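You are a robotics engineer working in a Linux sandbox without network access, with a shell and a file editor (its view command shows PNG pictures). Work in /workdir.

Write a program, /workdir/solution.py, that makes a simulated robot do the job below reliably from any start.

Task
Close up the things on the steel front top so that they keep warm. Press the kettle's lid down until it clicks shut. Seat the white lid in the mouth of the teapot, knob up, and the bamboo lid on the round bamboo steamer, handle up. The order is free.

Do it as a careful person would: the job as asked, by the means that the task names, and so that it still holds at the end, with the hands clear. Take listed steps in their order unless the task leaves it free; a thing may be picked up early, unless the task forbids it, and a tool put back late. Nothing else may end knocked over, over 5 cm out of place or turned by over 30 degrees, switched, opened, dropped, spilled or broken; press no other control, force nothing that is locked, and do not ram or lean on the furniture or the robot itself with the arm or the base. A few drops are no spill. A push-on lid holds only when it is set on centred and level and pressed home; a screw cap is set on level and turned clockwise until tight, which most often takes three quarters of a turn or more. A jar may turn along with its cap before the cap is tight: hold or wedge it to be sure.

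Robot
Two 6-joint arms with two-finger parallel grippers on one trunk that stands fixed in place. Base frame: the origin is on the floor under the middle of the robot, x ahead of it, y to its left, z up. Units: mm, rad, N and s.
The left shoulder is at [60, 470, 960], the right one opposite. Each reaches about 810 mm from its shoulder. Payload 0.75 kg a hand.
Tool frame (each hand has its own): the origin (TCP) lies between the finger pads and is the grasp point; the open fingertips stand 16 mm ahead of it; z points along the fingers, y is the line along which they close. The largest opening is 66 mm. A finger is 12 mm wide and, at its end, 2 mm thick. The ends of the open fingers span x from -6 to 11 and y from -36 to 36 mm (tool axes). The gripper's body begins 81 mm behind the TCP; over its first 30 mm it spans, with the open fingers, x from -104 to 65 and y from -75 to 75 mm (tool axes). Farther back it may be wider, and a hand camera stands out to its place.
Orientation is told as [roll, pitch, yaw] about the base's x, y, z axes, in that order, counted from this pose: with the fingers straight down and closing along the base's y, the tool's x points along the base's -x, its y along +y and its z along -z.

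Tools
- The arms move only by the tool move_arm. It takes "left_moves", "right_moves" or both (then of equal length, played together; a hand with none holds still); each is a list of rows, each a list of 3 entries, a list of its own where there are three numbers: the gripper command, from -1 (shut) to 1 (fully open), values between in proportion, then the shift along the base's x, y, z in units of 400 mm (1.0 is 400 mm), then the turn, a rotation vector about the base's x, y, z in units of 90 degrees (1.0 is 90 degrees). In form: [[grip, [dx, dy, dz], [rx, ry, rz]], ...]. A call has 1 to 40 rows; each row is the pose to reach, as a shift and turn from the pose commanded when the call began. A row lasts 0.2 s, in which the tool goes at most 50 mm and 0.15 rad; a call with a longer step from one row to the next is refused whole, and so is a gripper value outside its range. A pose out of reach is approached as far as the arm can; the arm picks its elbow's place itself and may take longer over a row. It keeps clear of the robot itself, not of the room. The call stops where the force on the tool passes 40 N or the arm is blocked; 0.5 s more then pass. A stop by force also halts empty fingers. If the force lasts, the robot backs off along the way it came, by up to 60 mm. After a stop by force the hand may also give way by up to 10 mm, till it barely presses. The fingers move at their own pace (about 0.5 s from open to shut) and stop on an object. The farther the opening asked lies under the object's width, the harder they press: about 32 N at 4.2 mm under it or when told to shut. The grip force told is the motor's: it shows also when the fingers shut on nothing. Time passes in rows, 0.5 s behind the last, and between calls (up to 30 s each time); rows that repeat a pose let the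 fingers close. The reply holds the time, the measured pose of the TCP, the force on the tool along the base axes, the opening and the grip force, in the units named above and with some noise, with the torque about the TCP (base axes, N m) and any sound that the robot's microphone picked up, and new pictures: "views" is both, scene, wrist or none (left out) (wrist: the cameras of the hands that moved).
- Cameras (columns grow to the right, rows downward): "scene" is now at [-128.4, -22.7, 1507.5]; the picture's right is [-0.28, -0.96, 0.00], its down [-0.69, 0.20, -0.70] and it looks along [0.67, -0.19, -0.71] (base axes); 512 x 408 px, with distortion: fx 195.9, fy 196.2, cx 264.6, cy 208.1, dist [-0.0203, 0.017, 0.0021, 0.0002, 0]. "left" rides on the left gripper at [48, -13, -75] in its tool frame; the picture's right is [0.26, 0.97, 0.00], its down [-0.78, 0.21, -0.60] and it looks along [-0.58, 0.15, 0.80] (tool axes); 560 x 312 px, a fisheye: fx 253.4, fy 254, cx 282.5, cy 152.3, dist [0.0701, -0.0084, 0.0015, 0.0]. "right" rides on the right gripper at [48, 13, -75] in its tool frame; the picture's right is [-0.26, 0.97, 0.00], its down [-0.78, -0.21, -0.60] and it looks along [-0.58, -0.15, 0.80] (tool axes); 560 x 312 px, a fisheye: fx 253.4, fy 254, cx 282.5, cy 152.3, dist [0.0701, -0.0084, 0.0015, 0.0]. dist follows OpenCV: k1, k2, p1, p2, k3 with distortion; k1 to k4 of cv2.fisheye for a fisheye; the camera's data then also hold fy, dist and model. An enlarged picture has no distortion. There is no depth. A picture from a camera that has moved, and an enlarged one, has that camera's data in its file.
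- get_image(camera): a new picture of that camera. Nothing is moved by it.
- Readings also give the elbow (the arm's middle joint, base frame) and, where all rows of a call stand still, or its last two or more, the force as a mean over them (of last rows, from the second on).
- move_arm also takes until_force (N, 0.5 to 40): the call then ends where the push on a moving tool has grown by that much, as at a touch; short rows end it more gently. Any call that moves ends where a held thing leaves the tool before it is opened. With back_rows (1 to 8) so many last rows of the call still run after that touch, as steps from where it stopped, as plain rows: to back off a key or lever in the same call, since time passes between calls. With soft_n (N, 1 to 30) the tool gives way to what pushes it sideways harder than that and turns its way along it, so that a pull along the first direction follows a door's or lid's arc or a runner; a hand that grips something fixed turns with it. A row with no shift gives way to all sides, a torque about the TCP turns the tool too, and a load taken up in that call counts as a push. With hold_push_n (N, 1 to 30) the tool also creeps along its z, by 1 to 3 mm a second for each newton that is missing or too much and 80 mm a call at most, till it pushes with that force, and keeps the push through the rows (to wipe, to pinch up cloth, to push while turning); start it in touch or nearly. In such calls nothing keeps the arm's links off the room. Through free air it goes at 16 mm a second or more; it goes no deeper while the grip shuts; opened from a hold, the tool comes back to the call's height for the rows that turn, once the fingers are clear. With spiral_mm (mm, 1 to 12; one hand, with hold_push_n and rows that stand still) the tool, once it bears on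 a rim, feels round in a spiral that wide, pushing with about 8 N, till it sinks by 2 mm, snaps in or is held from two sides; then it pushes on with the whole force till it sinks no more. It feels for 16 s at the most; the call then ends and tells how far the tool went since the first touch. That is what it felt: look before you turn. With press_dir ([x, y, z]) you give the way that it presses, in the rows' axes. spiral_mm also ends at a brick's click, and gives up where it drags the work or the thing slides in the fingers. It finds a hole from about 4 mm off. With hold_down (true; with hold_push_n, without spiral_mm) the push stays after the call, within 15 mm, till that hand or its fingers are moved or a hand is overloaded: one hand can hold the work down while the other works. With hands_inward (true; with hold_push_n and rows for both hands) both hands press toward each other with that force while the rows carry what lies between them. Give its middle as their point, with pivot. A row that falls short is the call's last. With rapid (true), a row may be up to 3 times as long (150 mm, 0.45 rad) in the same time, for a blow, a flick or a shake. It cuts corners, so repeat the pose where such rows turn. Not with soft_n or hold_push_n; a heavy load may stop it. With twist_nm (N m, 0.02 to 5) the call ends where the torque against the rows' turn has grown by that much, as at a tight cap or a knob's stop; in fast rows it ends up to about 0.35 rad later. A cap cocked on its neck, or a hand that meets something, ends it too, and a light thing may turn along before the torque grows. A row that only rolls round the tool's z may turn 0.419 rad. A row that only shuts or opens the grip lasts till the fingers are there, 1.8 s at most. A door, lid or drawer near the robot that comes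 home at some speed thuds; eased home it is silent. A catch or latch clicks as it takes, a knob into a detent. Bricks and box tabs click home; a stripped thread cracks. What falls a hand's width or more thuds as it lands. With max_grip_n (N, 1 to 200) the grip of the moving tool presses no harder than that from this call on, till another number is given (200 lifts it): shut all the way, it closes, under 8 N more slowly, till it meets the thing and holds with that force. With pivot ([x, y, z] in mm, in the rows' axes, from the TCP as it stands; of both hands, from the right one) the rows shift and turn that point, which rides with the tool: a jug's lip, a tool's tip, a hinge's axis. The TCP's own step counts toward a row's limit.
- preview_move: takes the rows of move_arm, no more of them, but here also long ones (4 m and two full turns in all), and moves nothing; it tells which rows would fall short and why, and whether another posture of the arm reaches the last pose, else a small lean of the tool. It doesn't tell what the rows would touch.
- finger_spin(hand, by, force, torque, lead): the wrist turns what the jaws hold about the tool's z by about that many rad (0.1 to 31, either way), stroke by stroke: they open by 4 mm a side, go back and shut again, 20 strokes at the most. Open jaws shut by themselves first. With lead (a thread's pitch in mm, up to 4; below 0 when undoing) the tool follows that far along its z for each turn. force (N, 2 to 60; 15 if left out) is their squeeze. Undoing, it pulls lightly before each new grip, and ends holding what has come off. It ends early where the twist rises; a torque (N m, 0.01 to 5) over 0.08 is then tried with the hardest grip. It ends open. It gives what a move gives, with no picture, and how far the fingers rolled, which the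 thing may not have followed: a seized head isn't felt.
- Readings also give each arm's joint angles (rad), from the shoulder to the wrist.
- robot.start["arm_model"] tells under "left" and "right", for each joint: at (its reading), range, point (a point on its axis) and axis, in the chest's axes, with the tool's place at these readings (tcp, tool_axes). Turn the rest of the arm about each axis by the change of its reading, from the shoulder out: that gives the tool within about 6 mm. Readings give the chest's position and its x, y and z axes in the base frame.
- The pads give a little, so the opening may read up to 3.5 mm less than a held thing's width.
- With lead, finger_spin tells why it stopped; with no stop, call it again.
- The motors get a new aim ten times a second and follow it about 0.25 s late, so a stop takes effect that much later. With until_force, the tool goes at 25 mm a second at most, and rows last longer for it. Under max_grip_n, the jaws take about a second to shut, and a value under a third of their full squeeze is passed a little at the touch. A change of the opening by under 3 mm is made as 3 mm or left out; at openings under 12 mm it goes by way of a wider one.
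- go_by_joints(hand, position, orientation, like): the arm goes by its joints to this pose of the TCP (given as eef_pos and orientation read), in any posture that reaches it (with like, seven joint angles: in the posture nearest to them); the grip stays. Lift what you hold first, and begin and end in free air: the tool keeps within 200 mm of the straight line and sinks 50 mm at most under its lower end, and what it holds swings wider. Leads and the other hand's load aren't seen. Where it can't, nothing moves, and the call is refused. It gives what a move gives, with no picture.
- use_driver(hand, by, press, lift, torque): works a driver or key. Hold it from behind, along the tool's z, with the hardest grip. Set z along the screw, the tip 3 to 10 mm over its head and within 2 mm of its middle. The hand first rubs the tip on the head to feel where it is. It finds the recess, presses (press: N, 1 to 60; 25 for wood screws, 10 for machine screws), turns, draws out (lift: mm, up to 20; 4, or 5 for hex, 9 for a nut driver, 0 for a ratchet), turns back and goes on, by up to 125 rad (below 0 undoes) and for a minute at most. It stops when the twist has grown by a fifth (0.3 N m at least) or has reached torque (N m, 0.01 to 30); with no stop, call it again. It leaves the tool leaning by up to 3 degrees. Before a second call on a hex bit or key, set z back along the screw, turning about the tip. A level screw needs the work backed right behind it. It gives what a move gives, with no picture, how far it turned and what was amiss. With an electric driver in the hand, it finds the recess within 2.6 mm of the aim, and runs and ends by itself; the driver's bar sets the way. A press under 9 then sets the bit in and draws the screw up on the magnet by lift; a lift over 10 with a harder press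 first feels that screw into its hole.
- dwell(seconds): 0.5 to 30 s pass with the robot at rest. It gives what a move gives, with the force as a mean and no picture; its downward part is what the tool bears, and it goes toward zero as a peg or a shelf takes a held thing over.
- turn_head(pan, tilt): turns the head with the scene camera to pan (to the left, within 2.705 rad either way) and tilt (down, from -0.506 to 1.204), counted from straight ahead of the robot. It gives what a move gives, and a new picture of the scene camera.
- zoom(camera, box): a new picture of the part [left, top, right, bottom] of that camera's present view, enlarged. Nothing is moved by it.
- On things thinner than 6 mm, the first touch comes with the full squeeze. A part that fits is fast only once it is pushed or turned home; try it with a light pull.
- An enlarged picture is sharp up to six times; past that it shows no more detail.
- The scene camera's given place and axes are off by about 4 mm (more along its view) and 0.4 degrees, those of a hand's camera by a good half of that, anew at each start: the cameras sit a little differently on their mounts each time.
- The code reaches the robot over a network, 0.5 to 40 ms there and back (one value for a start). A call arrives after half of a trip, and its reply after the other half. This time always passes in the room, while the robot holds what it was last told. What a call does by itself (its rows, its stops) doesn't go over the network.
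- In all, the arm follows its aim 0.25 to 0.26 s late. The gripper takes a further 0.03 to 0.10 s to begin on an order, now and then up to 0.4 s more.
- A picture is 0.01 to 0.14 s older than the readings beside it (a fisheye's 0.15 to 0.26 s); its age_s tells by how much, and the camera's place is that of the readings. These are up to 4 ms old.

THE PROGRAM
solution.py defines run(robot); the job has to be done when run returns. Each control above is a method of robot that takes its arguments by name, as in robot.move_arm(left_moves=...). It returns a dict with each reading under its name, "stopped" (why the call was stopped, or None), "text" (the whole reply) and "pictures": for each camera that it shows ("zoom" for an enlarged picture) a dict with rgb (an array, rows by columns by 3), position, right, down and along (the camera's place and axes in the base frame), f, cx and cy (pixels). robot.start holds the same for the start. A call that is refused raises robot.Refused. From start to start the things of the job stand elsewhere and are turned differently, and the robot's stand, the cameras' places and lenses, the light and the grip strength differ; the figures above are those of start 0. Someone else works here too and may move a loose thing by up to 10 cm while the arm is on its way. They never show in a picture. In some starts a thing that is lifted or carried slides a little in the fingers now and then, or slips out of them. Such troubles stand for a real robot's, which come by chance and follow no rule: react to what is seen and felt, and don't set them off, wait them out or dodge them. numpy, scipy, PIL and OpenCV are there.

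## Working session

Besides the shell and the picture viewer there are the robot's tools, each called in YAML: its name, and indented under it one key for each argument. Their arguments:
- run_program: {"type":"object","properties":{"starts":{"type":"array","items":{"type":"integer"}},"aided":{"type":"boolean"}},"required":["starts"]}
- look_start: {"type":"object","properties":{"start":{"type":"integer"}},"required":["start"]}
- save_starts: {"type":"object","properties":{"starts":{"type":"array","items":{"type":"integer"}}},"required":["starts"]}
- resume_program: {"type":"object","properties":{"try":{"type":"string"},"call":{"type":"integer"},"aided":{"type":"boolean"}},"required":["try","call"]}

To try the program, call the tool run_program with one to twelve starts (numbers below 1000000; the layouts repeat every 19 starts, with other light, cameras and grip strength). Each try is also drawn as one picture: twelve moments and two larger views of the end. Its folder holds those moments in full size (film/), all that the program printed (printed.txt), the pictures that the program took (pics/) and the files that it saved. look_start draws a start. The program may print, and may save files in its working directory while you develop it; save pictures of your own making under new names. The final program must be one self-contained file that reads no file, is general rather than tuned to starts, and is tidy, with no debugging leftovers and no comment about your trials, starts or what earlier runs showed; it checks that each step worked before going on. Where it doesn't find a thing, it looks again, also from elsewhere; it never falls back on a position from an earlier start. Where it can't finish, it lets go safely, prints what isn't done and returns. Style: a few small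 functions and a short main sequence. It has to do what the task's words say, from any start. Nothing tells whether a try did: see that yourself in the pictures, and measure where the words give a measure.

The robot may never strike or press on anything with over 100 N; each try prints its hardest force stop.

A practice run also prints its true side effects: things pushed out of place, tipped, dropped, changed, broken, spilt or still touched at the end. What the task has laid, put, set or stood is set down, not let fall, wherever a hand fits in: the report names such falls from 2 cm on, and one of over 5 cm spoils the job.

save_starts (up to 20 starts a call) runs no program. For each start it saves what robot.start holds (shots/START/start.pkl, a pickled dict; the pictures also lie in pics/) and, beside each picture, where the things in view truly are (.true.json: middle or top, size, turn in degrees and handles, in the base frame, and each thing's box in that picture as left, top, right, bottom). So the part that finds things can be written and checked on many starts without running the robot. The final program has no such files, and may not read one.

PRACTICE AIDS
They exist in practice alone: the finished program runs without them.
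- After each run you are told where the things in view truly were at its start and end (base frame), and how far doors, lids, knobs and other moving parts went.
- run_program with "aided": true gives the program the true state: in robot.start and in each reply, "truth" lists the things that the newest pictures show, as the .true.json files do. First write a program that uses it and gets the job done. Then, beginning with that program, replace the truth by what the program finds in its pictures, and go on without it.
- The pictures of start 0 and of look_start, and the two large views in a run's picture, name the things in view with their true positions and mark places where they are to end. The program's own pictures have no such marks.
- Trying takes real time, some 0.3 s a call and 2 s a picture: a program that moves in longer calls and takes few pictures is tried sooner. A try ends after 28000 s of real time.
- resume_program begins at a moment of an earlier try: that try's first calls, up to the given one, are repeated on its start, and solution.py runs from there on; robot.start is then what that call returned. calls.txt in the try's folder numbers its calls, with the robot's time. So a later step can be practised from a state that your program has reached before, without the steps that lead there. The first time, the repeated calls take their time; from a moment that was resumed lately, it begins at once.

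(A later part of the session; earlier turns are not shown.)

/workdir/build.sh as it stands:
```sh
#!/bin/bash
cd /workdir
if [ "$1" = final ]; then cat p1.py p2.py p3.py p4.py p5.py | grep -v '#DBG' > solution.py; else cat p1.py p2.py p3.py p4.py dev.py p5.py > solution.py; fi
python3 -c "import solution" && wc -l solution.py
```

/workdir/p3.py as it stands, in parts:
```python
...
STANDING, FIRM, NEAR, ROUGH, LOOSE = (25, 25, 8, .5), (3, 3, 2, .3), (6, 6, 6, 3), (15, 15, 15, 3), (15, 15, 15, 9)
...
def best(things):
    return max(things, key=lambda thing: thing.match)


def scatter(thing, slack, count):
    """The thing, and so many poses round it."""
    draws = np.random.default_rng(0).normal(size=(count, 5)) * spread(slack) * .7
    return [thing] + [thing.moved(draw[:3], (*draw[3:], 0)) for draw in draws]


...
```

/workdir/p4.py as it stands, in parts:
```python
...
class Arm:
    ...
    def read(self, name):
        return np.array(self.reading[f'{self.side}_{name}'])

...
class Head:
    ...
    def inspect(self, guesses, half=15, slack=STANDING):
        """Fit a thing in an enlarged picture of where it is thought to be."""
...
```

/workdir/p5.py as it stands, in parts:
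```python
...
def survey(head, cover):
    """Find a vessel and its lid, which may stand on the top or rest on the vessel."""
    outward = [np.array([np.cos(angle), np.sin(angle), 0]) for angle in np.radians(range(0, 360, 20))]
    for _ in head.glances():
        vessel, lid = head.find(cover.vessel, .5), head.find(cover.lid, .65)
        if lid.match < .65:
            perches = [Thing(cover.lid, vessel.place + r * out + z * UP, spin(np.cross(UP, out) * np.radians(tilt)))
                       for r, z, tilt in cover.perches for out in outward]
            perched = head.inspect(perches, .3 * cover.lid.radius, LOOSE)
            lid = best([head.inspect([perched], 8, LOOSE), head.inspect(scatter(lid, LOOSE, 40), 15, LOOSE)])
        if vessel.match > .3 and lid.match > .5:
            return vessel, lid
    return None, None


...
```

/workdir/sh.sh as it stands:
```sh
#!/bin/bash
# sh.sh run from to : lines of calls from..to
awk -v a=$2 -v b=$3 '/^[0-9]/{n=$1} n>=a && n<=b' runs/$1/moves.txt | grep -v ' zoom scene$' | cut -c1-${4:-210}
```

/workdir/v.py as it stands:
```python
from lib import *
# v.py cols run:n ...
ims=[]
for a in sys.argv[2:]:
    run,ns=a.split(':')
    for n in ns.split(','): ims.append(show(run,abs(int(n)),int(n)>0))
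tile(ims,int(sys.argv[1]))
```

```bash
cd /workdir && ./sh.sh 014_start9 91 135 170 | grep -v "turned\| zoom \(left\|right\)$\|get_ \(left\|right\)$" | cut -c1-170 | head -70;  ./sh.sh 014_start5 70 110 170 | grep -v "turned\| zoom \(left\|right\)$\|get_ \(left\|right\)$" | cut -c1-170 | head -50; python3 v.py 3 014_start9:99,100,101,104 014_start5:76,77
```

```text
91 move L n15 d[ 0. 0. 105.4] -> [ 389.2 53. 1113.1] [ -1 -31 -14] F[ 3 -4 8] w45.3
92 move L n27 d[-99.2 467. 36.9] -> [ 292. 521.5 1147.6] [-1 -9 0] F[10 4 10] w45.3
93 turn pan=-0.1 tilt=0.8
   # c094 teapot [490.9 134.5 799.3] lean [-0.2 -0.1] m0.75 off guess [ 0.9 -0.5 -0.7]
   # c095 teapot lid [596.  160.6 804.1] lean [ 0. -0.] m0.36 off guess [-9.   0.6  4.1]
   # c096 teapot lid [549.2  56.7 800.1] lean [ 0.1 -0.1] m0.25 off guess [-0.8  1.7  0.1]
   # c097 teapot lid [ 628.2 -453.3  797.3] lean [ 0.  -0.1] m0.24 off guess [13.2  1.7 -2.7]
   # c098 teapot lid [ 614.9 -363.8  804.8] lean [-0.2  0.1] m0.23 off guess [ 4.9 -3.8  4.8]
   # c099 teapot lid [495.1 137.8 905.2] lean [ 2.5 -0.9] m0.41 off guess [ 1.9  3.4 -7.8]
   # c100 teapot lid [504.7 140.3 895.9] lean [ 1.8 -1.4] m0.40 off guess [ 18.    4.4 -17.1]
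   # c101 teapot lid [561.4 150.9 837.4] lean [2.5 0.4] m0.64 off guess [-38.8 -10.6  37.4]
102 move L n23 d[ 237.2 -346.2 -107.6] -> [ 525.6 174.5 1035.9] [ 0 -28 -15] F[-17 10 -6] w66.0
103 move L n17 d[ 3.6 0.8 -117.5] -> [528.5 176.4 920.1] [ -1 -28 -14] F[-10 7 2] w66.0
   # c104 teapot lid [609.5 197.5 829.3] lean [4.9 5.8] m0.22 off guess [20.6 40.2 17.9]
105 move [teapot [490, 143, 859]/0] L n4 d[0. 0. 0.] -> [528.2 175.6 920. ] [ -1 -28 -14] F[-9 7 2] w44.9
   # RESULT the teapot's lid False
106 move [teapot [494, 143, 859]/0] L n19 d[-108.2 0. 190. ] -> [ 426.9 172.7 1099.5] [ 0 -27 -15] F[ 15 -14 9] w45.1
107 move L n23 d[-136.9 347.3 50.5] -> [ 286.7 522. 1163.7] [ -2 -11 1] F[10 4 12] w45.1
108 turn pan=-0.1 tilt=0.8
   # c109 teapot [496.2 134.  799.1] lean [-0.2 -0. ] m0.74 off guess [ 1.2 -1.  -0.9]
   # c110 teapot lid [599.1 157.5 807.1] lean [-0.1  0. ] m0.36 off guess [-10.9  -2.5   7.1]
   # c111 teapot lid [559.2  56.3 798.7] lean [ 0.2 -0.1] m0.31 off guess [-0.8  1.3 -1.3]
   # c112 teapot lid [ 628.3 -453.1  797.3] lean [-0.  -0.1] m0.22 off guess [ 8.3  1.9 -2.7]
   # c113 teapot lid [ 613.8 -363.3  805.6] lean [-0.3  0.1] m0.23 off guess [ 3.8 -3.3  5.6]
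   # c114 teapot lid [505.3 136.2 899.9] lean [2.2 2.1] m0.43 off guess [  7.    2.4 -13.1]
   # c115 teapot lid [497.9 129.7 907.4] lean [2.9 5.2] m0.47 off guess [ 7.8 -3.1 -6.6]
   # c116 teapot lid [567.4 150.4 837. ] lean [2.5 0.4] m0.64 off guess [-39.2  -8.8  37. ]
117 move L n24 d[ 248.3 -347.4 -123.7] -> [ 531.2 173.7 1035.3] [ -1 -28 -15] F[-18 12 -8] w66.0
118 move L n17 d[ 3.8 0.9 -116.9] -> [535.1 177.8 926. ] [ -1 -28 -14] F[-13 10 4] w65.8
   # c119 teapot lid [617.2 164.1 833.3] lean [7.9 1.3] m0.24 off guess [22.5  7.4 21.9]
120 move [teapot [498, 142, 859]/0] L n4 d[0. 0. 0.] -> [534.3 176.4 921.4] [ -1 -28 -14] F[-6 4 3] w44.9
   # RESULT the teapot's lid False
121 move [teapot [500, 142, 859]/0] L n19 d[-114.3 0. 188.6] -> [ 427.5 171.7 1098.5] [ 0 -27 -15] F[ 13 -11 8] w44.9
122 move L n23 d[-137.5 348.3 51.5] -> [ 286.9 524.3 1161. ] [ -1 -10 0] F[ 8 4 11] w44.9
123 turn pan=-0.1 tilt=0.8
   # c124 teapot [502.4 133.6 798.9] lean [-0.2 -0. ] m0.72 off guess [ 2.4  3.6 -1.1]
   # c125 teapot lid [605.8 157.  807.4] lean [0. 0.] m0.37 off guess [-9.2 -3.   7.4]
   # c126 teapot lid [ 627.8 -452.9  797.9] lean [-0.  -0.1] m0.23 off guess [12.8  2.1 -2.1]
   # c127 teapot lid [ 613.3 -363.   806.1] lean [-0.3  0.1] m0.24 off guess [ 3.3 -3.   6.1]
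   # c128 teapot lid [578.5  56.2 795.3] lean [0.3 0.1] m0.35 off guess [ 3.5  1.2 -4.7]
   # c129 teapot lid [514.1 136.2 897.5] lean [2.2 1.5] m0.46 off guess [  9.8   2.9 -15.5]
   # c130 teapot lid [517.  136.9 894.5] lean [2.3 0.8] m0.40 off guess [ 20.9   4.7 -19.5]
   # c131 teapot lid [573.6 149.8 837.5] lean [2.7 0.3] m0.63 off guess [-40.2  -9.   37.5]
132 move L n25 d[ 255.5 -350.4 -121. ] -> [ 540.3 171.8 1037.9] [ 0 -28 -14] F[-18 12 -9] w65.8
133 move [teapot [502, 143, 859]/0] L n17 d[ 2.1 2.1 -119.3] -> [541.8 178.5 919.8] [ -1 -27 -14] F[-12 8 1] w65.8
   # c134 teapot lid [626.5 185.6 841.8] lean [ 6.1 -2.5] m0.29 off guess [24.8 29.5 30.4]
135 move [teapot [503, 143, 859]/0] L n4 d[0. 0. 0.] -> [541.3 177.1 919.6] [ -1 -27 -14] F[-10 7 2] w44.7
   # RESULT the teapot's lid False
70 turn pan=-0.1 tilt=0.8
   # c071 teapot [535.1  43.9 804.4] lean [-0.1  0. ] m0.57 off guess [-4.9 -1.1  4.4]
   # c072 teapot lid [655.5  50.4 804.3] lean [-0.1 -0. ] m0.28 off guess [-4.5 -4.6  4.3]
   # c073 teapot lid [ 520.9 -633.1  800.1] lean [0. 0.] m0.15 off guess [5.9 1.9 0.1]
   # c074 teapot lid [ 678.3 -551.9  794.7] lean [-0.  -0.2] m0.17 off guess [ 3.3 -6.9 -5.3]
   # c075 teapot lid [530.5  43.3 800.6] lean [-0.  0.] m0.20 off guess [-4.5 -1.7  0.6]
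   # c076 teapot lid [540.1  39.9 911.1] lean [1.4 6.1] m0.38 off guess [-2.5 -4.4 -1.9]
   # c077 teapot lid [542.3  40.1 910.6] lean [-0.3  5.6] m0.31 off guess [ 4.3  0.3 -2.4]
   # c078 teapot lid [620.6  51.5 836.9] lean [-0.8 -0.5] m0.40 off guess [-39.9   0.7  36.9]
79 turn pan=0.25 tilt=0.8
   # c080 teapot [534.8  42.3 805.3] lean [-0.2  0.1] m0.56 off guess [-5.2 -2.7  5.3]
   # c081 teapot lid [658.3  43.2 802.8] lean [-0.1 -0. ] m0.27 off guess [-1.7 -6.8  2.8]
   # c082 teapot lid [ 520.  -634.6  800.9] lean [-0.  0.] m0.16 off guess [5.  0.4 0.9]
   # c083 teapot lid [ 669.9 -465.9  799.6] lean [0.1 0. ] m0.17 off guess [ 9.9 -5.9 -0.4]
   # c084 teapot lid [ 656.1 -394.   801.9] lean [-0.1  0. ] m0.20 off guess [-8.9  6.   1.9]
   # c085 teapot lid [544.8  43.  903.4] lean [5.6 0.7] m0.35 off guess [ 1.6  0.5 -9.6]
   # c086 teapot lid [554.   42.7 895.6] lean [4.4 1.6] m0.35 off guess [ 20.2   0.2 -17.4]
   # c087 teapot lid [663.7  51.1 794.4] lean [ 2.6 -4.4] m0.39 off guess [ 2.2  7.8 -5.6]
88 turn pan=-0.45 tilt=0.8
   # c089 teapot [535.8  45.1 804. ] lean [-0.2  0.1] m0.58 off guess [-4.2  0.1  4. ]
   # c090 teapot lid [654.5  57.1 807.1] lean [-0.1  0. ] m0.28 off guess [-5.5 -2.9  7.1]
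   # c091 teapot lid [ 675.6 -547.6  796.5] lean [-0.  -0.1] m0.21 off guess [ 5.6 -2.6 -3.5]
   # c092 teapot lid [ 671.9 -462.6  796.8] lean [ 0.2 -0. ] m0.20 off guess [ 1.9 -2.6 -3.2]
   # c093 teapot lid [530.9  44.4 800.4] lean [0. 0.] m0.19 off guess [-4.1  4.4  0.4]
   # c094 teapot lid [554.7  43.7 900.6] lean [-1.   7.6] m0.35 off guess [ 11.7  -1.9 -12.4]
   # c095 teapot lid [555.4  43.8 899.9] lean [-1.1  7.6] m0.32 off guess [ 16.4   2.  -14.1]
   # c096 teapot lid [654.6  63.3 802.8] lean [ 3.1 -3.6] m0.39 off guess [-8.1  5.2  2.8]
   # RESULT the teapot's lid False
97 turn pan=-0.1 tilt=0.8
   # c098 teapot [535.2  43.8 804.3] lean [-0.1  0. ] m0.55 off guess [-9.8 -1.2  4.3]
   # c099 teapot lid [655.6  50.5 803.9] lean [-0.1  0.1] m0.27 off guess [-4.4 -4.5  3.9]
   # c100 teapot lid [ 668.7 -463.1  799.6] lean [ 0.1 -0. ] m0.19 off guess [-1.3 -3.1 -0.4]
   # c101 teapot lid [ 675.1 -549.7  797.7] lean [-0.1 -0.1] m0.16 off guess [ 0.1 -4.7 -2.3]
   # c102 teapot lid [530.6  43.4 800.5] lean [-0.  0.] m0.21 off guess [-4.4 -1.6  0.5]
   # c103 teapot lid [538.6  39.5 912.7] lean [1.2 6.5] m0.40 off guess [-3.9 -4.6 -0.3]
   # c104 teapot lid [574.1  45.3 879.7] lean [0.6 2.7] m0.36 off guess [ 35.7   5.7 -33.3]
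   # c105 teapot lid [659.1  57.8 797.3] lean [ 3.2 -4.3] m0.41 off guess [-1.   6.9 -2.7]
106 turn pan=0.25 tilt=0.8
   # c107 teapot [534.8  42.3 805.3] lean [-0.2  0.1] m0.56 off guess [-5.2 -2.7  5.3]
   # c108 teapot lid [655.8  44.  804.1] lean [-0.   0.1] m0.22 off guess [-4.2 -6.   4.1]
   # c109 teapot lid [ 517.5 -632.   803.9] lean [-0.1  0. ] m0.16 off guess [2.5 3.  3.9]
   # c110 teapot lid [531.3  42.2 800.3] lean [0. 0.] m0.21 off guess [-3.7  2.2  0.3]
```

View /workdir/m.png

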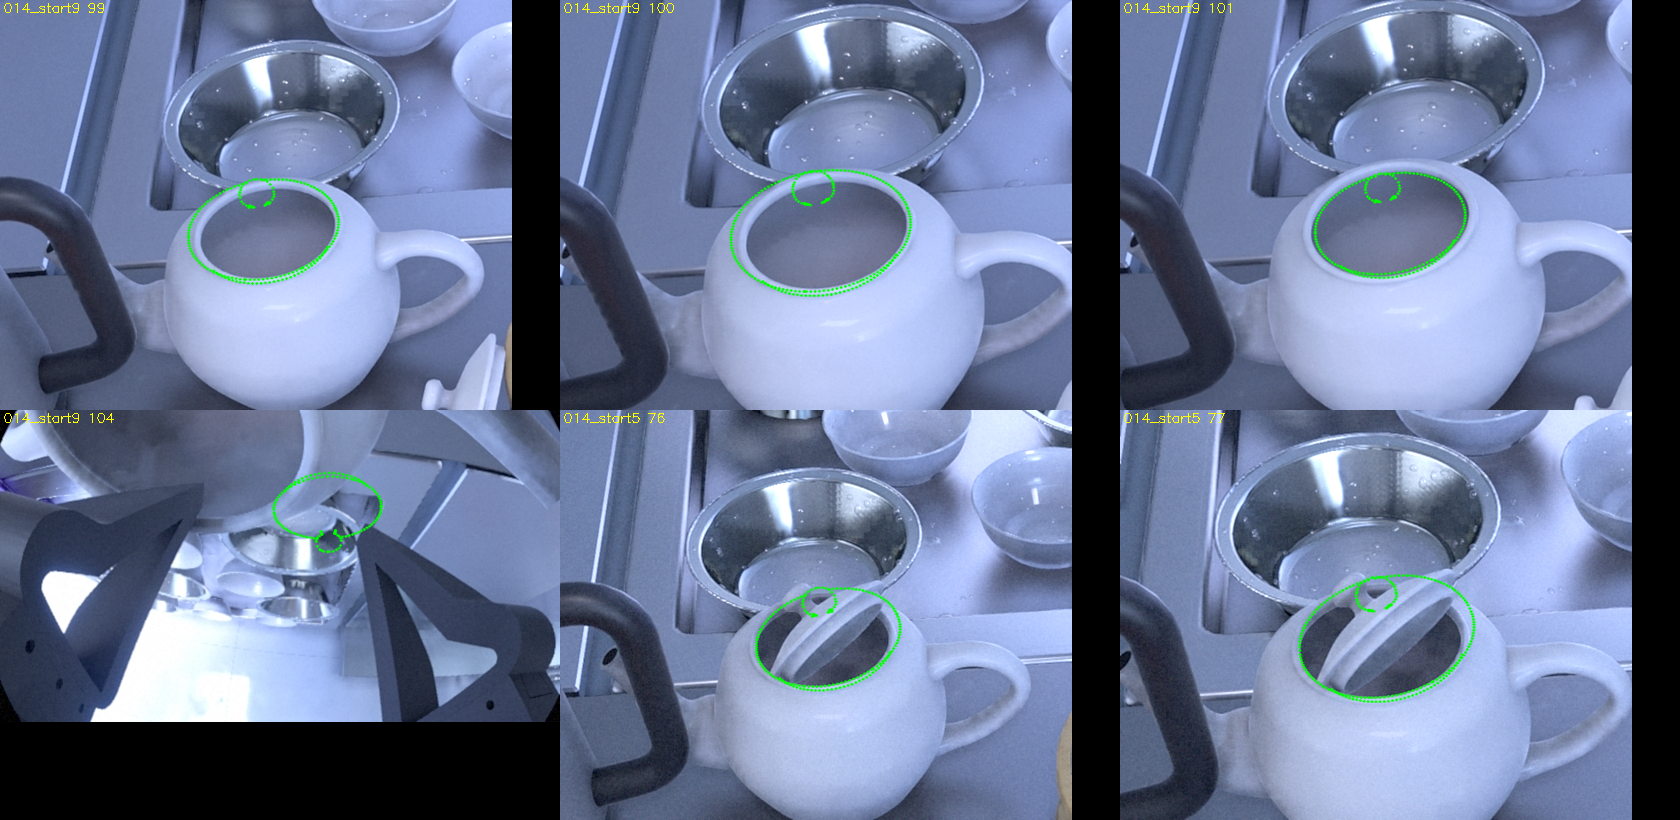

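```bash
cd /workdir && python3 - <<'E'
import re
s=open('p5.py').read()
s=s.replace('''            perched = head.inspect(perches, .3 * cover.lid.radius, LOOSE)
            lid = best([head.inspect([perched], 8, LOOSE), head.inspect(scatter(lid, LOOSE, 40), 15, LOOSE)])
        if vessel.match > .3 and lid.match > .5:''','''            lid = best([lid, head.inspect([head.inspect(perches, .3 * cover.lid.radius, LOOSE)], 8, NEAR)])
        if vessel.match > .3 and lid.match > .48:''')
open('p5.py','w').write(s)
s=open('dev.py').read()
s=re.sub(r"DROPS=\{.*\}\n","DROPS={}\n",s)
open('dev.py','w').write(s)
E
./build.sh
```

```text
700 solution.py
```

run_program:
  starts: [7,10,11,12,13,14,15,16,17,18,6,0]
  aided: true

```text
start 7: the program ran to its end; ended at 276 s after 110 calls; force stops 0; side effects: none; picture: runs/015_start7/film.png
truly, at the start (base frame, mm): kettle lid middle [511.0, 257.0, 1056.0], turned to 81.8 degrees (shut 0.0, open 82.0); teapot lid middle [412.0, 66.0, 820.0], turned 179.0 degrees; teapot middle [540.0, 94.0, 859.0], turned -90.0 degrees; steamer lid middle [475.0, -449.0, 826.0], turned -159.0 degrees; bamboo steamer middle [460.0, -140.0, 836.0], turned -90.0 degrees
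truly, at the end (base frame, mm): kettle lid middle [511.0, 306.0, 999.0], turned to -0.0 degrees (shut 0.0, open 82.0); teapot lid middle [543.0, 89.0, 929.0], turned 180.0 degrees; teapot middle [540.0, 93.0, 859.0], turned -90.0 degrees; steamer lid middle [466.0, -141.0, 889.0], turned -144.0 degrees; bamboo steamer middle [463.0, -140.0, 836.0], turned -90.0 degrees; kettle middle [510.0, 278.0, 898.0], turned -90.0 degrees; kettle switch middle [414.0, 254.0, 822.0], turned to 0.0 degrees (shut 0.0, open 14.0)
truly, parts that move: kettle lid turns from 0 (shut) to 82 (open) degrees: 81.8 at the start, -0 to 81.8 on the way, -0 at the end; kettle switch turns from 0 (shut) to 14 (open) degrees: 0 at the start, 0 to 0 on the way, 0 at the end
the kettle's lid True
the teapot's lid True
the steamer's lid False
the steamer's lid False
the steamer's lid True

start 10: the program ran to its end; ended at 232 s after 83 calls; force stops 0; side effects: none; picture: runs/015_start10/film.png
truly, at the start (base frame, mm): kettle lid middle [561.0, 207.0, 1056.0], turned to 81.8 degrees (shut 0.0, open 82.0); teapot lid middle [470.0, 100.0, 820.0], turned -90.0 degrees; teapot middle [590.0, 44.0, 859.0], turned -90.0 degrees; steamer lid middle [494.0, -458.0, 826.0], turned -113.0 degrees; bamboo steamer middle [510.0, -190.0, 836.0], turned -90.0 degrees
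truly, at the end (base frame, mm): kettle lid middle [561.0, 257.0, 999.0], turned to -0.0 degrees (shut 0.0, open 82.0); teapot lid middle [594.0, 39.0, 929.0], turned -91.0 degrees; teapot middle [591.0, 43.0, 859.0], turned -90.0 degrees; steamer lid middle [516.0, -194.0, 889.0], turned -150.0 degrees; bamboo steamer middle [512.0, -191.0, 836.0], turned -90.0 degrees
truly, parts that move: kettle lid turns from 0 (shut) to 82 (open) degrees: 81.8 at the start, -0 to 81.8 on the way, -0 at the end; kettle switch turns from 0 (shut) to 14 (open) degrees: 0 at the start, 0 to 0 on the way, 0 at the end
the kettle's lid True
the teapot's lid False
the teapot's lid True
the steamer's lid True

start 11: the program ran to its end; ended at 239 s after 85 calls; force stops 0; side effects: none; picture: runs/015_start11/film.png
truly, at the start (base frame, mm): kettle lid middle [511.0, 257.0, 1056.0], turned to 81.8 degrees (shut 0.0, open 82.0); teapot lid middle [395.0, 70.0, 820.0], turned -92.0 degrees; teapot middle [540.0, 94.0, 859.0], turned -90.0 degrees; steamer lid middle [423.0, -398.0, 826.0], turned 96.0 degrees; bamboo steamer middle [460.0, -140.0, 836.0], turned -90.0 degrees; kettle switch middle [413.0, 255.0, 822.0], turned to 0.0 degrees (shut 0.0, open 14.0); kettle middle [510.0, 279.0, 898.0], turned -90.0 degrees
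truly, at the end (base frame, mm): kettle lid middle [511.0, 307.0, 999.0], turned to -0.0 degrees (shut 0.0, open 82.0); teapot lid middle [542.0, 88.0, 929.0], turned -90.0 degrees; teapot middle [540.0, 93.0, 859.0], turned -90.0 degrees; steamer lid middle [463.0, -141.0, 889.0], turned 37.0 degrees; bamboo steamer middle [461.0, -140.0, 836.0], turned -90.0 degrees; kettle middle [510.0, 279.0, 898.0], turned -90.0 degrees; kettle switch middle [413.0, 255.0, 822.0], turned to 0.0 degrees (shut 0.0, open 14.0)
truly, parts that move: kettle lid turns from 0 (shut) to 82 (open) degrees: 81.8 at the start, -0 to 81.8 on the way, -0 at the end; kettle switch turns from 0 (shut) to 14 (open) degrees: 0 at the start, 0 to 0 on the way, 0 at the end
the kettle's lid True
the teapot's lid False
the teapot's lid True
the steamer's lid True

start 12: the program ran to its end; ended at 418 s after 160 calls; force stops 0; side effects: none; picture: runs/015_start12/film.png
truly, at the start (base frame, mm): kettle lid middle [511.0, 257.0, 1056.0], turned to 81.8 degrees (shut 0.0, open 82.0); teapot lid middle [420.0, 150.0, 820.0], turned -90.0 degrees; teapot middle [540.0, 94.0, 859.0], turned -90.0 degrees; steamer lid middle [500.0, -415.0, 826.0], turned 94.0 degrees; bamboo steamer middle [444.0, -179.0, 836.0], turned 79.0 degrees
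truly, at the end (base frame, mm): kettle lid middle [511.0, 307.0, 999.0], turned to -0.0 degrees (shut 0.0, open 82.0); teapot lid middle [543.0, 87.0, 929.0], turned -90.0 degrees; teapot middle [540.0, 93.0, 859.0], turned -90.0 degrees; steamer lid middle [448.0, -183.0, 889.0], turned 31.0 degrees; bamboo steamer middle [447.0, -180.0, 836.0], turned 79.0 degrees; kettle middle [510.0, 279.0, 898.0], turned -90.0 degrees; kettle switch middle [413.0, 255.0, 822.0], turned to 0.0 degrees (shut 0.0, open 14.0)
truly, parts that move: kettle lid turns from 0 (shut) to 82 (open) degrees: 81.8 at the start, -0 to 81.8 on the way, -0 at the end; kettle switch turns from 0 (shut) to 14 (open) degrees: 0 at the start, 0 to 0 on the way, 0 at the end
the kettle's lid True
the teapot's lid True
the steamer's lid False
the steamer's lid True

start 13: the program ran to its end; ended at 196 s after 73 calls; force stops 0; side effects: none; picture: runs/015_start13/film.png
truly, at the start (base frame, mm): kettle lid middle [511.0, 307.0, 1056.0], turned to 81.8 degrees (shut 0.0, open 82.0); teapot lid middle [420.0, 200.0, 820.0], turned -90.0 degrees; teapot middle [540.0, 144.0, 859.0], turned -90.0 degrees; steamer lid middle [452.0, -380.0, 826.0], turned 22.0 degrees; bamboo steamer middle [427.0, -112.0, 836.0], turned -174.0 degrees
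truly, at the end (base frame, mm): kettle lid middle [511.0, 357.0, 999.0], turned to -0.0 degrees (shut 0.0, open 82.0); teapot lid middle [540.0, 138.0, 929.0], turned -89.0 degrees; teapot middle [540.0, 143.0, 859.0], turned -90.0 degrees; steamer lid middle [429.0, -110.0, 889.0], turned 44.0 degrees; bamboo steamer middle [428.0, -111.0, 836.0], turned -173.0 degrees; kettle middle [510.0, 329.0, 898.0], turned -90.0 degrees; kettle switch middle [414.0, 305.0, 822.0], turned to 0.0 degrees (shut 0.0, open 14.0)
truly, parts that move: kettle lid turns from 0 (shut) to 82 (open) degrees: 81.8 at the start, -0 to 81.8 on the way, -0 at the end; kettle switch turns from 0 (shut) to 14 (open) degrees: 0 at the start, 0 to 0 on the way, 0 at the end
the kettle's lid True
the teapot's lid True
the steamer's lid True

start 14: the program ran to its end; ended at 221 s after 84 calls; force stops 0; side effects: none; picture: runs/015_start14/film.png
truly, at the start (base frame, mm): kettle lid middle [461.0, 307.0, 1056.0], turned to 81.8 degrees (shut 0.0, open 82.0); teapot lid middle [355.0, 156.0, 820.0], turned 177.0 degrees; teapot middle [490.0, 144.0, 859.0], turned -90.0 degrees; steamer lid middle [445.0, -369.0, 826.0], turned 170.0 degrees; bamboo steamer middle [396.0, -136.0, 836.0], turned -87.0 degrees; kettle switch middle [363.0, 305.0, 822.0], turned to 0.0 degrees (shut 0.0, open 14.0); kettle middle [460.0, 329.0, 898.0], turned -90.0 degrees
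truly, at the end (base frame, mm): kettle lid middle [461.0, 357.0, 999.0], turned to -0.0 degrees (shut 0.0, open 82.0); teapot lid middle [489.0, 138.0, 929.0], turned 180.0 degrees; teapot middle [491.0, 143.0, 859.0], turned -90.0 degrees; steamer lid middle [393.0, -130.0, 889.0], turned -130.0 degrees; bamboo steamer middle [395.0, -132.0, 836.0], turned -87.0 degrees; kettle middle [460.0, 329.0, 898.0], turned -90.0 degrees; kettle switch middle [364.0, 305.0, 822.0], turned to 0.0 degrees (shut 0.0, open 14.0)
truly, parts that move: kettle lid turns from 0 (shut) to 82 (open) degrees: 81.8 at the start, -0 to 81.8 on the way, -0 at the end; kettle switch turns from 0 (shut) to 14 (open) degrees: 0 at the start, 0 to 0 on the way, 0 at the end
the kettle's lid True
the teapot's lid False
the teapot's lid True
the steamer's lid True

start 15: the program ran to its end; ended at 233 s after 89 calls; force stops 0; side effects: none; picture: runs/015_start15/film.png
truly, at the start (base frame, mm): kettle lid middle [461.0, 307.0, 1056.0], turned to 81.8 degrees (shut 0.0, open 82.0); teapot lid middle [351.0, 110.0, 820.0], turned 176.0 degrees; teapot middle [490.0, 144.0, 859.0], turned -90.0 degrees; steamer lid middle [439.0, -340.0, 826.0], turned -88.0 degrees; bamboo steamer middle [410.0, -90.0, 836.0], turned -90.0 degrees
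truly, at the end (base frame, mm): kettle lid middle [461.0, 356.0, 999.0], turned to -0.0 degrees (shut 0.0, open 82.0); teapot lid middle [491.0, 137.0, 929.0], turned 174.0 degrees; teapot middle [490.0, 143.0, 859.0], turned -90.0 degrees; steamer lid middle [411.0, -89.0, 889.0], turned -135.0 degrees; bamboo steamer middle [411.0, -89.0, 836.0], turned -90.0 degrees; kettle middle [460.0, 328.0, 898.0], turned -90.0 degrees; kettle switch middle [364.0, 304.0, 822.0], turned to 0.0 degrees (shut 0.0, open 14.0)
truly, parts that move: kettle lid turns from 0 (shut) to 82 (open) degrees: 81.8 at the start, -0 to 81.8 on the way, -0 at the end; kettle switch turns from 0 (shut) to 14 (open) degrees: 0 at the start, 0 to 0 on the way, 0 at the end
the kettle's lid True
the teapot's lid False
the teapot's lid True
the steamer's lid True

start 16: the program ran to its end; ended at 198 s after 73 calls; force stops 0; side effects: none; picture: runs/015_start16/film.png
truly, at the start (base frame, mm): kettle lid middle [511.0, 257.0, 1056.0], turned to 81.8 degrees (shut 0.0, open 82.0); teapot lid middle [400.0, 98.0, 820.0], turned -175.0 degrees; teapot middle [540.0, 94.0, 859.0], turned -90.0 degrees; steamer lid middle [497.0, -445.0, 826.0], turned 2.0 degrees; bamboo steamer middle [460.0, -140.0, 836.0], turned -90.0 degrees; kettle switch middle [413.0, 255.0, 822.0], turned to 0.0 degrees (shut 0.0, open 14.0); kettle middle [510.0, 279.0, 898.0], turned -90.0 degrees
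truly, at the end (base frame, mm): kettle lid middle [511.0, 307.0, 999.0], turned to -0.0 degrees (shut 0.0, open 82.0); teapot lid middle [542.0, 87.0, 929.0], turned -177.0 degrees; teapot middle [540.0, 92.0, 859.0], turned -88.0 degrees; steamer lid middle [466.0, -143.0, 889.0], turned 38.0 degrees; bamboo steamer middle [463.0, -142.0, 836.0], turned -90.0 degrees; kettle middle [510.0, 279.0, 898.0], turned -90.0 degrees; kettle switch middle [413.0, 255.0, 822.0], turned to 0.0 degrees (shut 0.0, open 14.0)
truly, parts that move: kettle lid turns from 0 (shut) to 82 (open) degrees: 81.8 at the start, -0 to 81.8 on the way, -0 at the end; kettle switch turns from 0 (shut) to 14 (open) degrees: 0 at the start, 0 to 0 on the way, 0 at the end
the kettle's lid True
the teapot's lid True
the steamer's lid True

start 17: the program ran to its end; ended at 225 s after 85 calls; force stops 0; side effects: none; picture: runs/015_start17/film.png
truly, at the start (base frame, mm): kettle lid middle [511.0, 257.0, 1056.0], turned to 81.8 degrees (shut 0.0, open 82.0); teapot lid middle [420.0, 150.0, 820.0], turned -90.0 degrees; teapot middle [540.0, 94.0, 859.0], turned -90.0 degrees; steamer lid middle [437.0, -385.0, 826.0], turned -14.0 degrees; bamboo steamer middle [460.0, -140.0, 836.0], turned -90.0 degrees; kettle switch middle [413.0, 255.0, 822.0], turned to 0.0 degrees (shut 0.0, open 14.0); kettle middle [510.0, 279.0, 898.0], turned -90.0 degrees
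truly, at the end (base frame, mm): kettle lid middle [511.0, 306.0, 999.0], turned to -0.0 degrees (shut 0.0, open 82.0); teapot lid middle [541.0, 88.0, 929.0], turned -93.0 degrees; teapot middle [541.0, 93.0, 859.0], turned -90.0 degrees; steamer lid middle [461.0, -139.0, 889.0], turned 38.0 degrees; bamboo steamer middle [461.0, -140.0, 836.0], turned -90.0 degrees; kettle middle [511.0, 278.0, 898.0], turned -90.0 degrees; kettle switch middle [414.0, 254.0, 822.0], turned to 0.0 degrees (shut 0.0, open 14.0)
truly, parts that move: kettle lid turns from 0 (shut) to 82 (open) degrees: 81.8 at the start, -0 to 81.8 on the way, -0 at the end; kettle switch turns from 0 (shut) to 14 (open) degrees: 0 at the start, 0 to 0 on the way, 0 at the end
the kettle's lid True
the teapot's lid True
the steamer's lid False
the steamer's lid True

start 18: the program ran to its end; ended at 221 s after 83 calls; force stops 0; side effects: none; picture: runs/015_start18/film.png
truly, at the start (base frame, mm): kettle lid middle [461.0, 307.0, 1056.0], turned to 81.8 degrees (shut 0.0, open 82.0); teapot lid middle [349.0, 132.0, 820.0], turned -110.0 degrees; teapot middle [490.0, 144.0, 859.0], turned -90.0 degrees; steamer lid middle [452.0, -348.0, 826.0], turned 92.0 degrees; bamboo steamer middle [410.0, -90.0, 836.0], turned -90.0 degrees
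truly, at the end (base frame, mm): kettle lid middle [461.0, 357.0, 999.0], turned to -0.0 degrees (shut 0.0, open 82.0); teapot lid middle [492.0, 138.0, 929.0], turned -100.0 degrees; teapot middle [490.0, 143.0, 859.0], turned -90.0 degrees; steamer lid middle [407.0, -85.0, 889.0], turned 48.0 degrees; bamboo steamer middle [409.0, -87.0, 836.0], turned -90.0 degrees; kettle middle [460.0, 329.0, 898.0], turned -90.0 degrees; kettle switch middle [363.0, 305.0, 822.0], turned to 0.0 degrees (shut 0.0, open 14.0)
truly, parts that move: kettle lid turns from 0 (shut) to 82 (open) degrees: 81.8 at the start, -0 to 81.8 on the way, -0 at the end; kettle switch turns from 0 (shut) to 14 (open) degrees: 0 at the start, 0 to 0 on the way, 0 at the end
the kettle's lid True
the teapot's lid False
the teapot's lid True
the steamer's lid True

start 6: the program ran to its end; ended at 226 s after 82 calls; force stops 0; side effects: none; picture: runs/015_start6/film.png
truly, at the start (base frame, mm): kettle lid middle [561.0, 307.0, 1056.0], turned to 81.8 degrees (shut 0.0, open 82.0); teapot lid middle [452.0, 95.0, 820.0], turned -177.0 degrees; teapot middle [590.0, 144.0, 859.0], turned -90.0 degrees; steamer lid middle [495.0, -344.0, 826.0], turned 19.0 degrees; bamboo steamer middle [510.0, -90.0, 836.0], turned -90.0 degrees
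truly, at the end (base frame, mm): kettle lid middle [561.0, 357.0, 999.0], turned to -0.0 degrees (shut 0.0, open 82.0); teapot lid middle [592.0, 140.0, 929.0], turned 179.0 degrees; teapot middle [590.0, 142.0, 859.0], turned -89.0 degrees; steamer lid middle [509.0, -85.0, 889.0], turned 41.0 degrees; bamboo steamer middle [509.0, -88.0, 836.0], turned -90.0 degrees; kettle switch middle [463.0, 305.0, 822.0], turned to 0.0 degrees (shut 0.0, open 14.0); kettle middle [560.0, 329.0, 898.0], turned -90.0 degrees
truly, parts that move: kettle lid turns from 0 (shut) to 82 (open) degrees: 81.8 at the start, -0 to 81.8 on the way, -0 at the end; kettle switch turns from 0 (shut) to 14 (open) degrees: 0 at the start, 0 to 0 on the way, 0 at the end
the kettle's lid True
the teapot's lid False
the teapot's lid True
the steamer's lid True

start 0: the program ran to its end; ended at 200 s after 75 calls; force stops 0; side effects: none; picture: runs/015_start0/film.png
truly, at the start (base frame, mm): kettle lid middle [461.0, 207.0, 1056.0], turned to 81.8 degrees (shut 0.0, open 82.0); teapot lid middle [334.0, -1.0, 820.0], turned -20.0 degrees; teapot middle [490.0, 44.0, 859.0], turned -90.0 degrees; steamer lid middle [393.0, -451.0, 826.0], turned 147.0 degrees; bamboo steamer middle [410.0, -190.0, 836.0], turned -90.0 degrees
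truly, at the end (base frame, mm): kettle lid middle [461.0, 257.0, 999.0], turned to -0.0 degrees (shut 0.0, open 82.0); teapot lid middle [490.0, 37.0, 929.0], turned -21.0 degrees; teapot middle [490.0, 44.0, 859.0], turned -90.0 degrees; steamer lid middle [412.0, -188.0, 889.0], turned -144.0 degrees; bamboo steamer middle [411.0, -189.0, 836.0], turned -90.0 degrees; kettle middle [460.0, 229.0, 898.0], turned -90.0 degrees
truly, parts that move: kettle lid turns from 0 (shut) to 82 (open) degrees: 81.8 at the start, -0 to 81.8 on the way, -0 at the end; kettle switch turns from 0 (shut) to 14 (open) degrees: 0 at the start, 0 to 0 on the way, 0 at the end
the kettle's lid True
the teapot's lid True
the steamer's lid True
```

```bash
cd /workdir; cat > why.py <<'E'
import sys,re,glob
for run in sorted(sum([glob.glob(f'runs/{a}*') for a in sys.argv[1:]],[])):
    L=open(run+'/moves.txt').read().split('\n')
    for i,l in enumerate(L):
        if 'RESULT' in l and 'False' in l:
            print('==',run,l.strip())
            prev=[x for x in L[max(0,i-9):i] if not re.search(r' zoom (left|right|scene)$|get_ (left|right)$|turned',x)]
            for x in prev[-5:]: print('     ',x.strip()[:190])
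E
python3 why.py 015
```

```text
== runs/015_start10 # RESULT the teapot's lid False
      # c014 teapot lid [462.5  92.7 806.2] lean [-0.1  0.1] m0.86 off guess [-7.5 -7.3  6.2]
      15 move L n24 d[ 88.9 -403. -110.1] -> [ 377.9 116.2 1043.2] [ 1 -57 -15] F[-2 -2 6] w65.8
      16 move [teapot lid [440, 49, 820]/0] L n19 d[ 3.6 0.6 -173.5] -> [381.7 121.2 867.2] [ 1 -55 -16] F[-4 10 3] w65.8
      # c017 teapot lid [488.2 100.6 831.4] lean [5.3 1.6] m0.26 off guess [20.4  7.  31.4]
      18 move L n4 d[0. 0. 0.] -> [381.8 120.2 867.7] [ 1 -55 -16] F[-4 7 5] w44.6
== runs/015_start11 # RESULT the teapot's lid False
      # c018 teapot lid [387.9  76.5 795.3] lean [1.7 2.2] m0.78 off guess [-8.6  8.9 -4.7]
      # miss [ 59.2 -13.6 -44.2]
      19 move [teapot lid [400, 17, 820]/0] L n13 d[ 48.2 -10.4 -28.8] -> [378.5 77.1 870.7] [ 0 -34 -15] F[ 1 -3 6] w44.5
      # c020 teapot lid [384.3  76.9 795.1] lean [2.5 1.7] m0.07 off guess [-3.5  0.4 -0.2]
      21 move L n4 d[0. 0. 0.] -> [378. 77.5 870. ] [ 0 -33 -15] F[ 1 -2 6] w44.5
== runs/015_start12 # RESULT the steamer's lid False
      102 move [steamer lid [495, -419, 898]/3] R n26 d[ 48.6 -231.9 15. ] -> [ 495.4 -413.2 930.2] [ 0 -19 96] F[ 3 -1 5] w7.5
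      103 move [steamer lid [499, -415, 907]/3] R n10 d[3.4 3.5 8.5] -> [ 498.8 -409.3 939.5] [ -1 -19 96] F[ 2 -1 4] w7.5
      104 move [steamer lid [500, -414, 837]/2] R n14 d[ 0. -0.4 -69.3] -> [ 499.2 -408.2 869.5] [ -1 -20 97] F[ 3 -1 5] w7.5
      105 move [steamer lid [500, -413, 826]/0] R n8 d[ -0.4 -1.5 -13.3] -> [ 498.8 -407.8 858.3] [ -1 -20 97] F[ 4 -1 8] w7.5
      106 move [steamer lid [490, -413, 826]/0] R n4 d[0. 0. 0.] -> [ 498.7 -407.7 857.5] [ -1 -20 97] F[-7 0 4] w44.5
== runs/015_start14 # RESULT the teapot's lid False
      # c017 teapot lid [352.8 155.9 801.6] lean [-0.5 -0.8] m0.84 off guess [-2.2 -3.7  1.6]
      # miss [ 59.6 -22.1 -46. ]
      18 move [teapot lid [389, 237, 820]/0] L n13 d[ 48.9 -19.3 -30. ] -> [343.1 158.4 872.3] [ 0 -30 -15] F[ 2 -2 6] w44.5
      # c019 teapot lid [360.6 148.7 813.2] lean [-1.8  2.3] m0.09 off guess [ 7.8 -7.2 11.7]
      20 move L n4 d[0. 0. 0.] -> [342.9 158.7 871.7] [ 0 -30 -15] F[ 2 -1 6] w44.5
== runs/015_start15 # RESULT the teapot's lid False
      # c014 teapot lid [340.2 101.7 809. ] lean [-0.1  0.2] m0.82 off guess [-4.8 -3.3  9. ]
      15 move L n22 d[ -5.9 -397.7 -112.2] -> [ 282.4 120.5 1035.6] [ 0 -30 -15] F[-1 -1 7] w66.0
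      16 move [teapot lid [357, 181, 820]/0] L n16 d[ -0.5 0.2 -131.4] -> [282.4 124.7 902.7] [ 0 -30 -15] F[-1 9 1] w66.0
      # c017 teapot lid [330.7  99.  803.3] lean [3.5 0.3] m0.20 off guess [-15.7  -4.1   3.3]
      18 move L n4 d[0. 0. 0.] -> [282.1 124.3 902.8] [ 0 -30 -15] F[2 1 4] w45.0
== runs/015_start17 # RESULT the steamer's lid False
      # c047 steamer lid [ 444.7 -387.4  805.5] lean [-2.7  4. ] m0.69 off guess [6.7 0.3 5.5]
      # miss [ 57.7  -5.6 -53. ]
      48 move [steamer lid [461, -439, 826]/0] R n12 d[ 48.5 -3.2 -35.2] -> [ 433.5 -380.7 893. ] [ 0 -20 -12] F[2 0 6] w45.0
      # c049 steamer lid [ 448.5 -390.8  818.2] lean [-6.7  5.3] m0.17 off guess [ 3.7 -3.5 12.7]
      50 move R n4 d[0. 0. 0.] -> [ 433.2 -380.8 892.6] [ 0 -20 -12] F[0 0 6] w45.0
== runs/015_start18 # RESULT the teapot's lid False
      # c014 teapot lid [347.2 128.7 811.9] lean [-0.2 -0.1] m0.87 off guess [-12.8  -6.3  11.9]
      15 move L n22 d[ 1.2 -371.5 -110.2] -> [ 291.6 148. 1037.4] [ 0 -30 -15] F[-2 2 3] w65.6
      16 move [teapot lid [368, 219, 820]/0] L n16 d[ -0.7 0.1 -133.2] -> [290.8 151.5 903.4] [ 1 -30 -15] F[0 5 3] w65.6
      # c017 teapot lid [361.6 126.1 822.1] lean [3.5 1.8] m0.15 off guess [ 6.1 -5.1 22.1]
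      18 move L n4 d[0. 0. 0.] -> [291.3 151. 903.7] [ 1 -30 -15] F[-1 2 4] w44.6
== runs/015_start6 # RESULT the teapot's lid False
      # c014 teapot lid [448.5  91.1 807. ] lean [-0.1  0.3] m0.86 off guess [-6.5 -3.9  7. ]
      15 move L n23 d[ 94.2 -408.8 -108.9] -> [ 382.1 112.6 1036.1] [ 1 -34 -15] F[-6 8 -1] w66.0
      16 move [teapot lid [446, 167, 820]/0] L n17 d[ 3.3 -1.6 -136.7] -> [386.2 112.9 900.9] [ 0 -34 -15] F[-4 6 3] w66.0
      # c017 teapot lid [458.4  92.9 829.7] lean [3.3 2.4] m0.13 off guess [ 4.   0.7 29.7]
      18 move L n4 d[0. 0. 0.] -> [386.1 112.7 900.7] [ 0 -34 -15] F[-2 2 3] w45.1
== runs/015_start7 # RESULT the steamer's lid False
      # miss [-1.1  0.  -0.6]
      54 move R n6 d[ 0.5 -0.5 -11.6] -> [ 473.9 -447.6 859.5] [ 0 -19 24] F[3 0 7] w45.0
      # miss [-0.5 -1.8 -1. ]
      55 move [steamer lid [475, -448, 826]/0] R n4 d[0. 0. 0.] -> [ 473.7 -447.7 858.5] [ 0 -19 24] F[ 1 -1 6] w7.3
      56 move [steamer lid [487, -328, 854]/21] [bamboo steamer [460, -139, 836]/0] R n30 d[-21.4 305. 98.3] -> [ 474.8 -262. 989.7] [ -2 -23 34] F[-4 -2 -2] w0.0 ['stopped in row 18 (right hand):
== runs/015_start7 # RESULT the steamer's lid False
      # miss [-1.4  0.8 -0.8]
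      74 move R n7 d[ -0.4 3.6 -11.5] -> [ 486.1 -339.9 881. ] [ 20 -30 35] F[ 2 -2 8] w44.9
      # miss [-2.3  0.4 -1.2]
      75 move [bamboo steamer [459, -138, 836]/0] R n4 d[0. 0. 0.] -> [ 486. -339.2 880.5] [ 21 -30 34] F[ 6 -1 7] w7.4
      76 move [steamer lid [496, -337, 826]/0] R n24 d[-34.1 197.8 76.3] -> [ 489.7 -300.5 979.5] [ -2 -22 46] F[-1 -1 -1] w0.0 ['heard: thud', 'stopped in row 9 (right hand): the held thing left 
```

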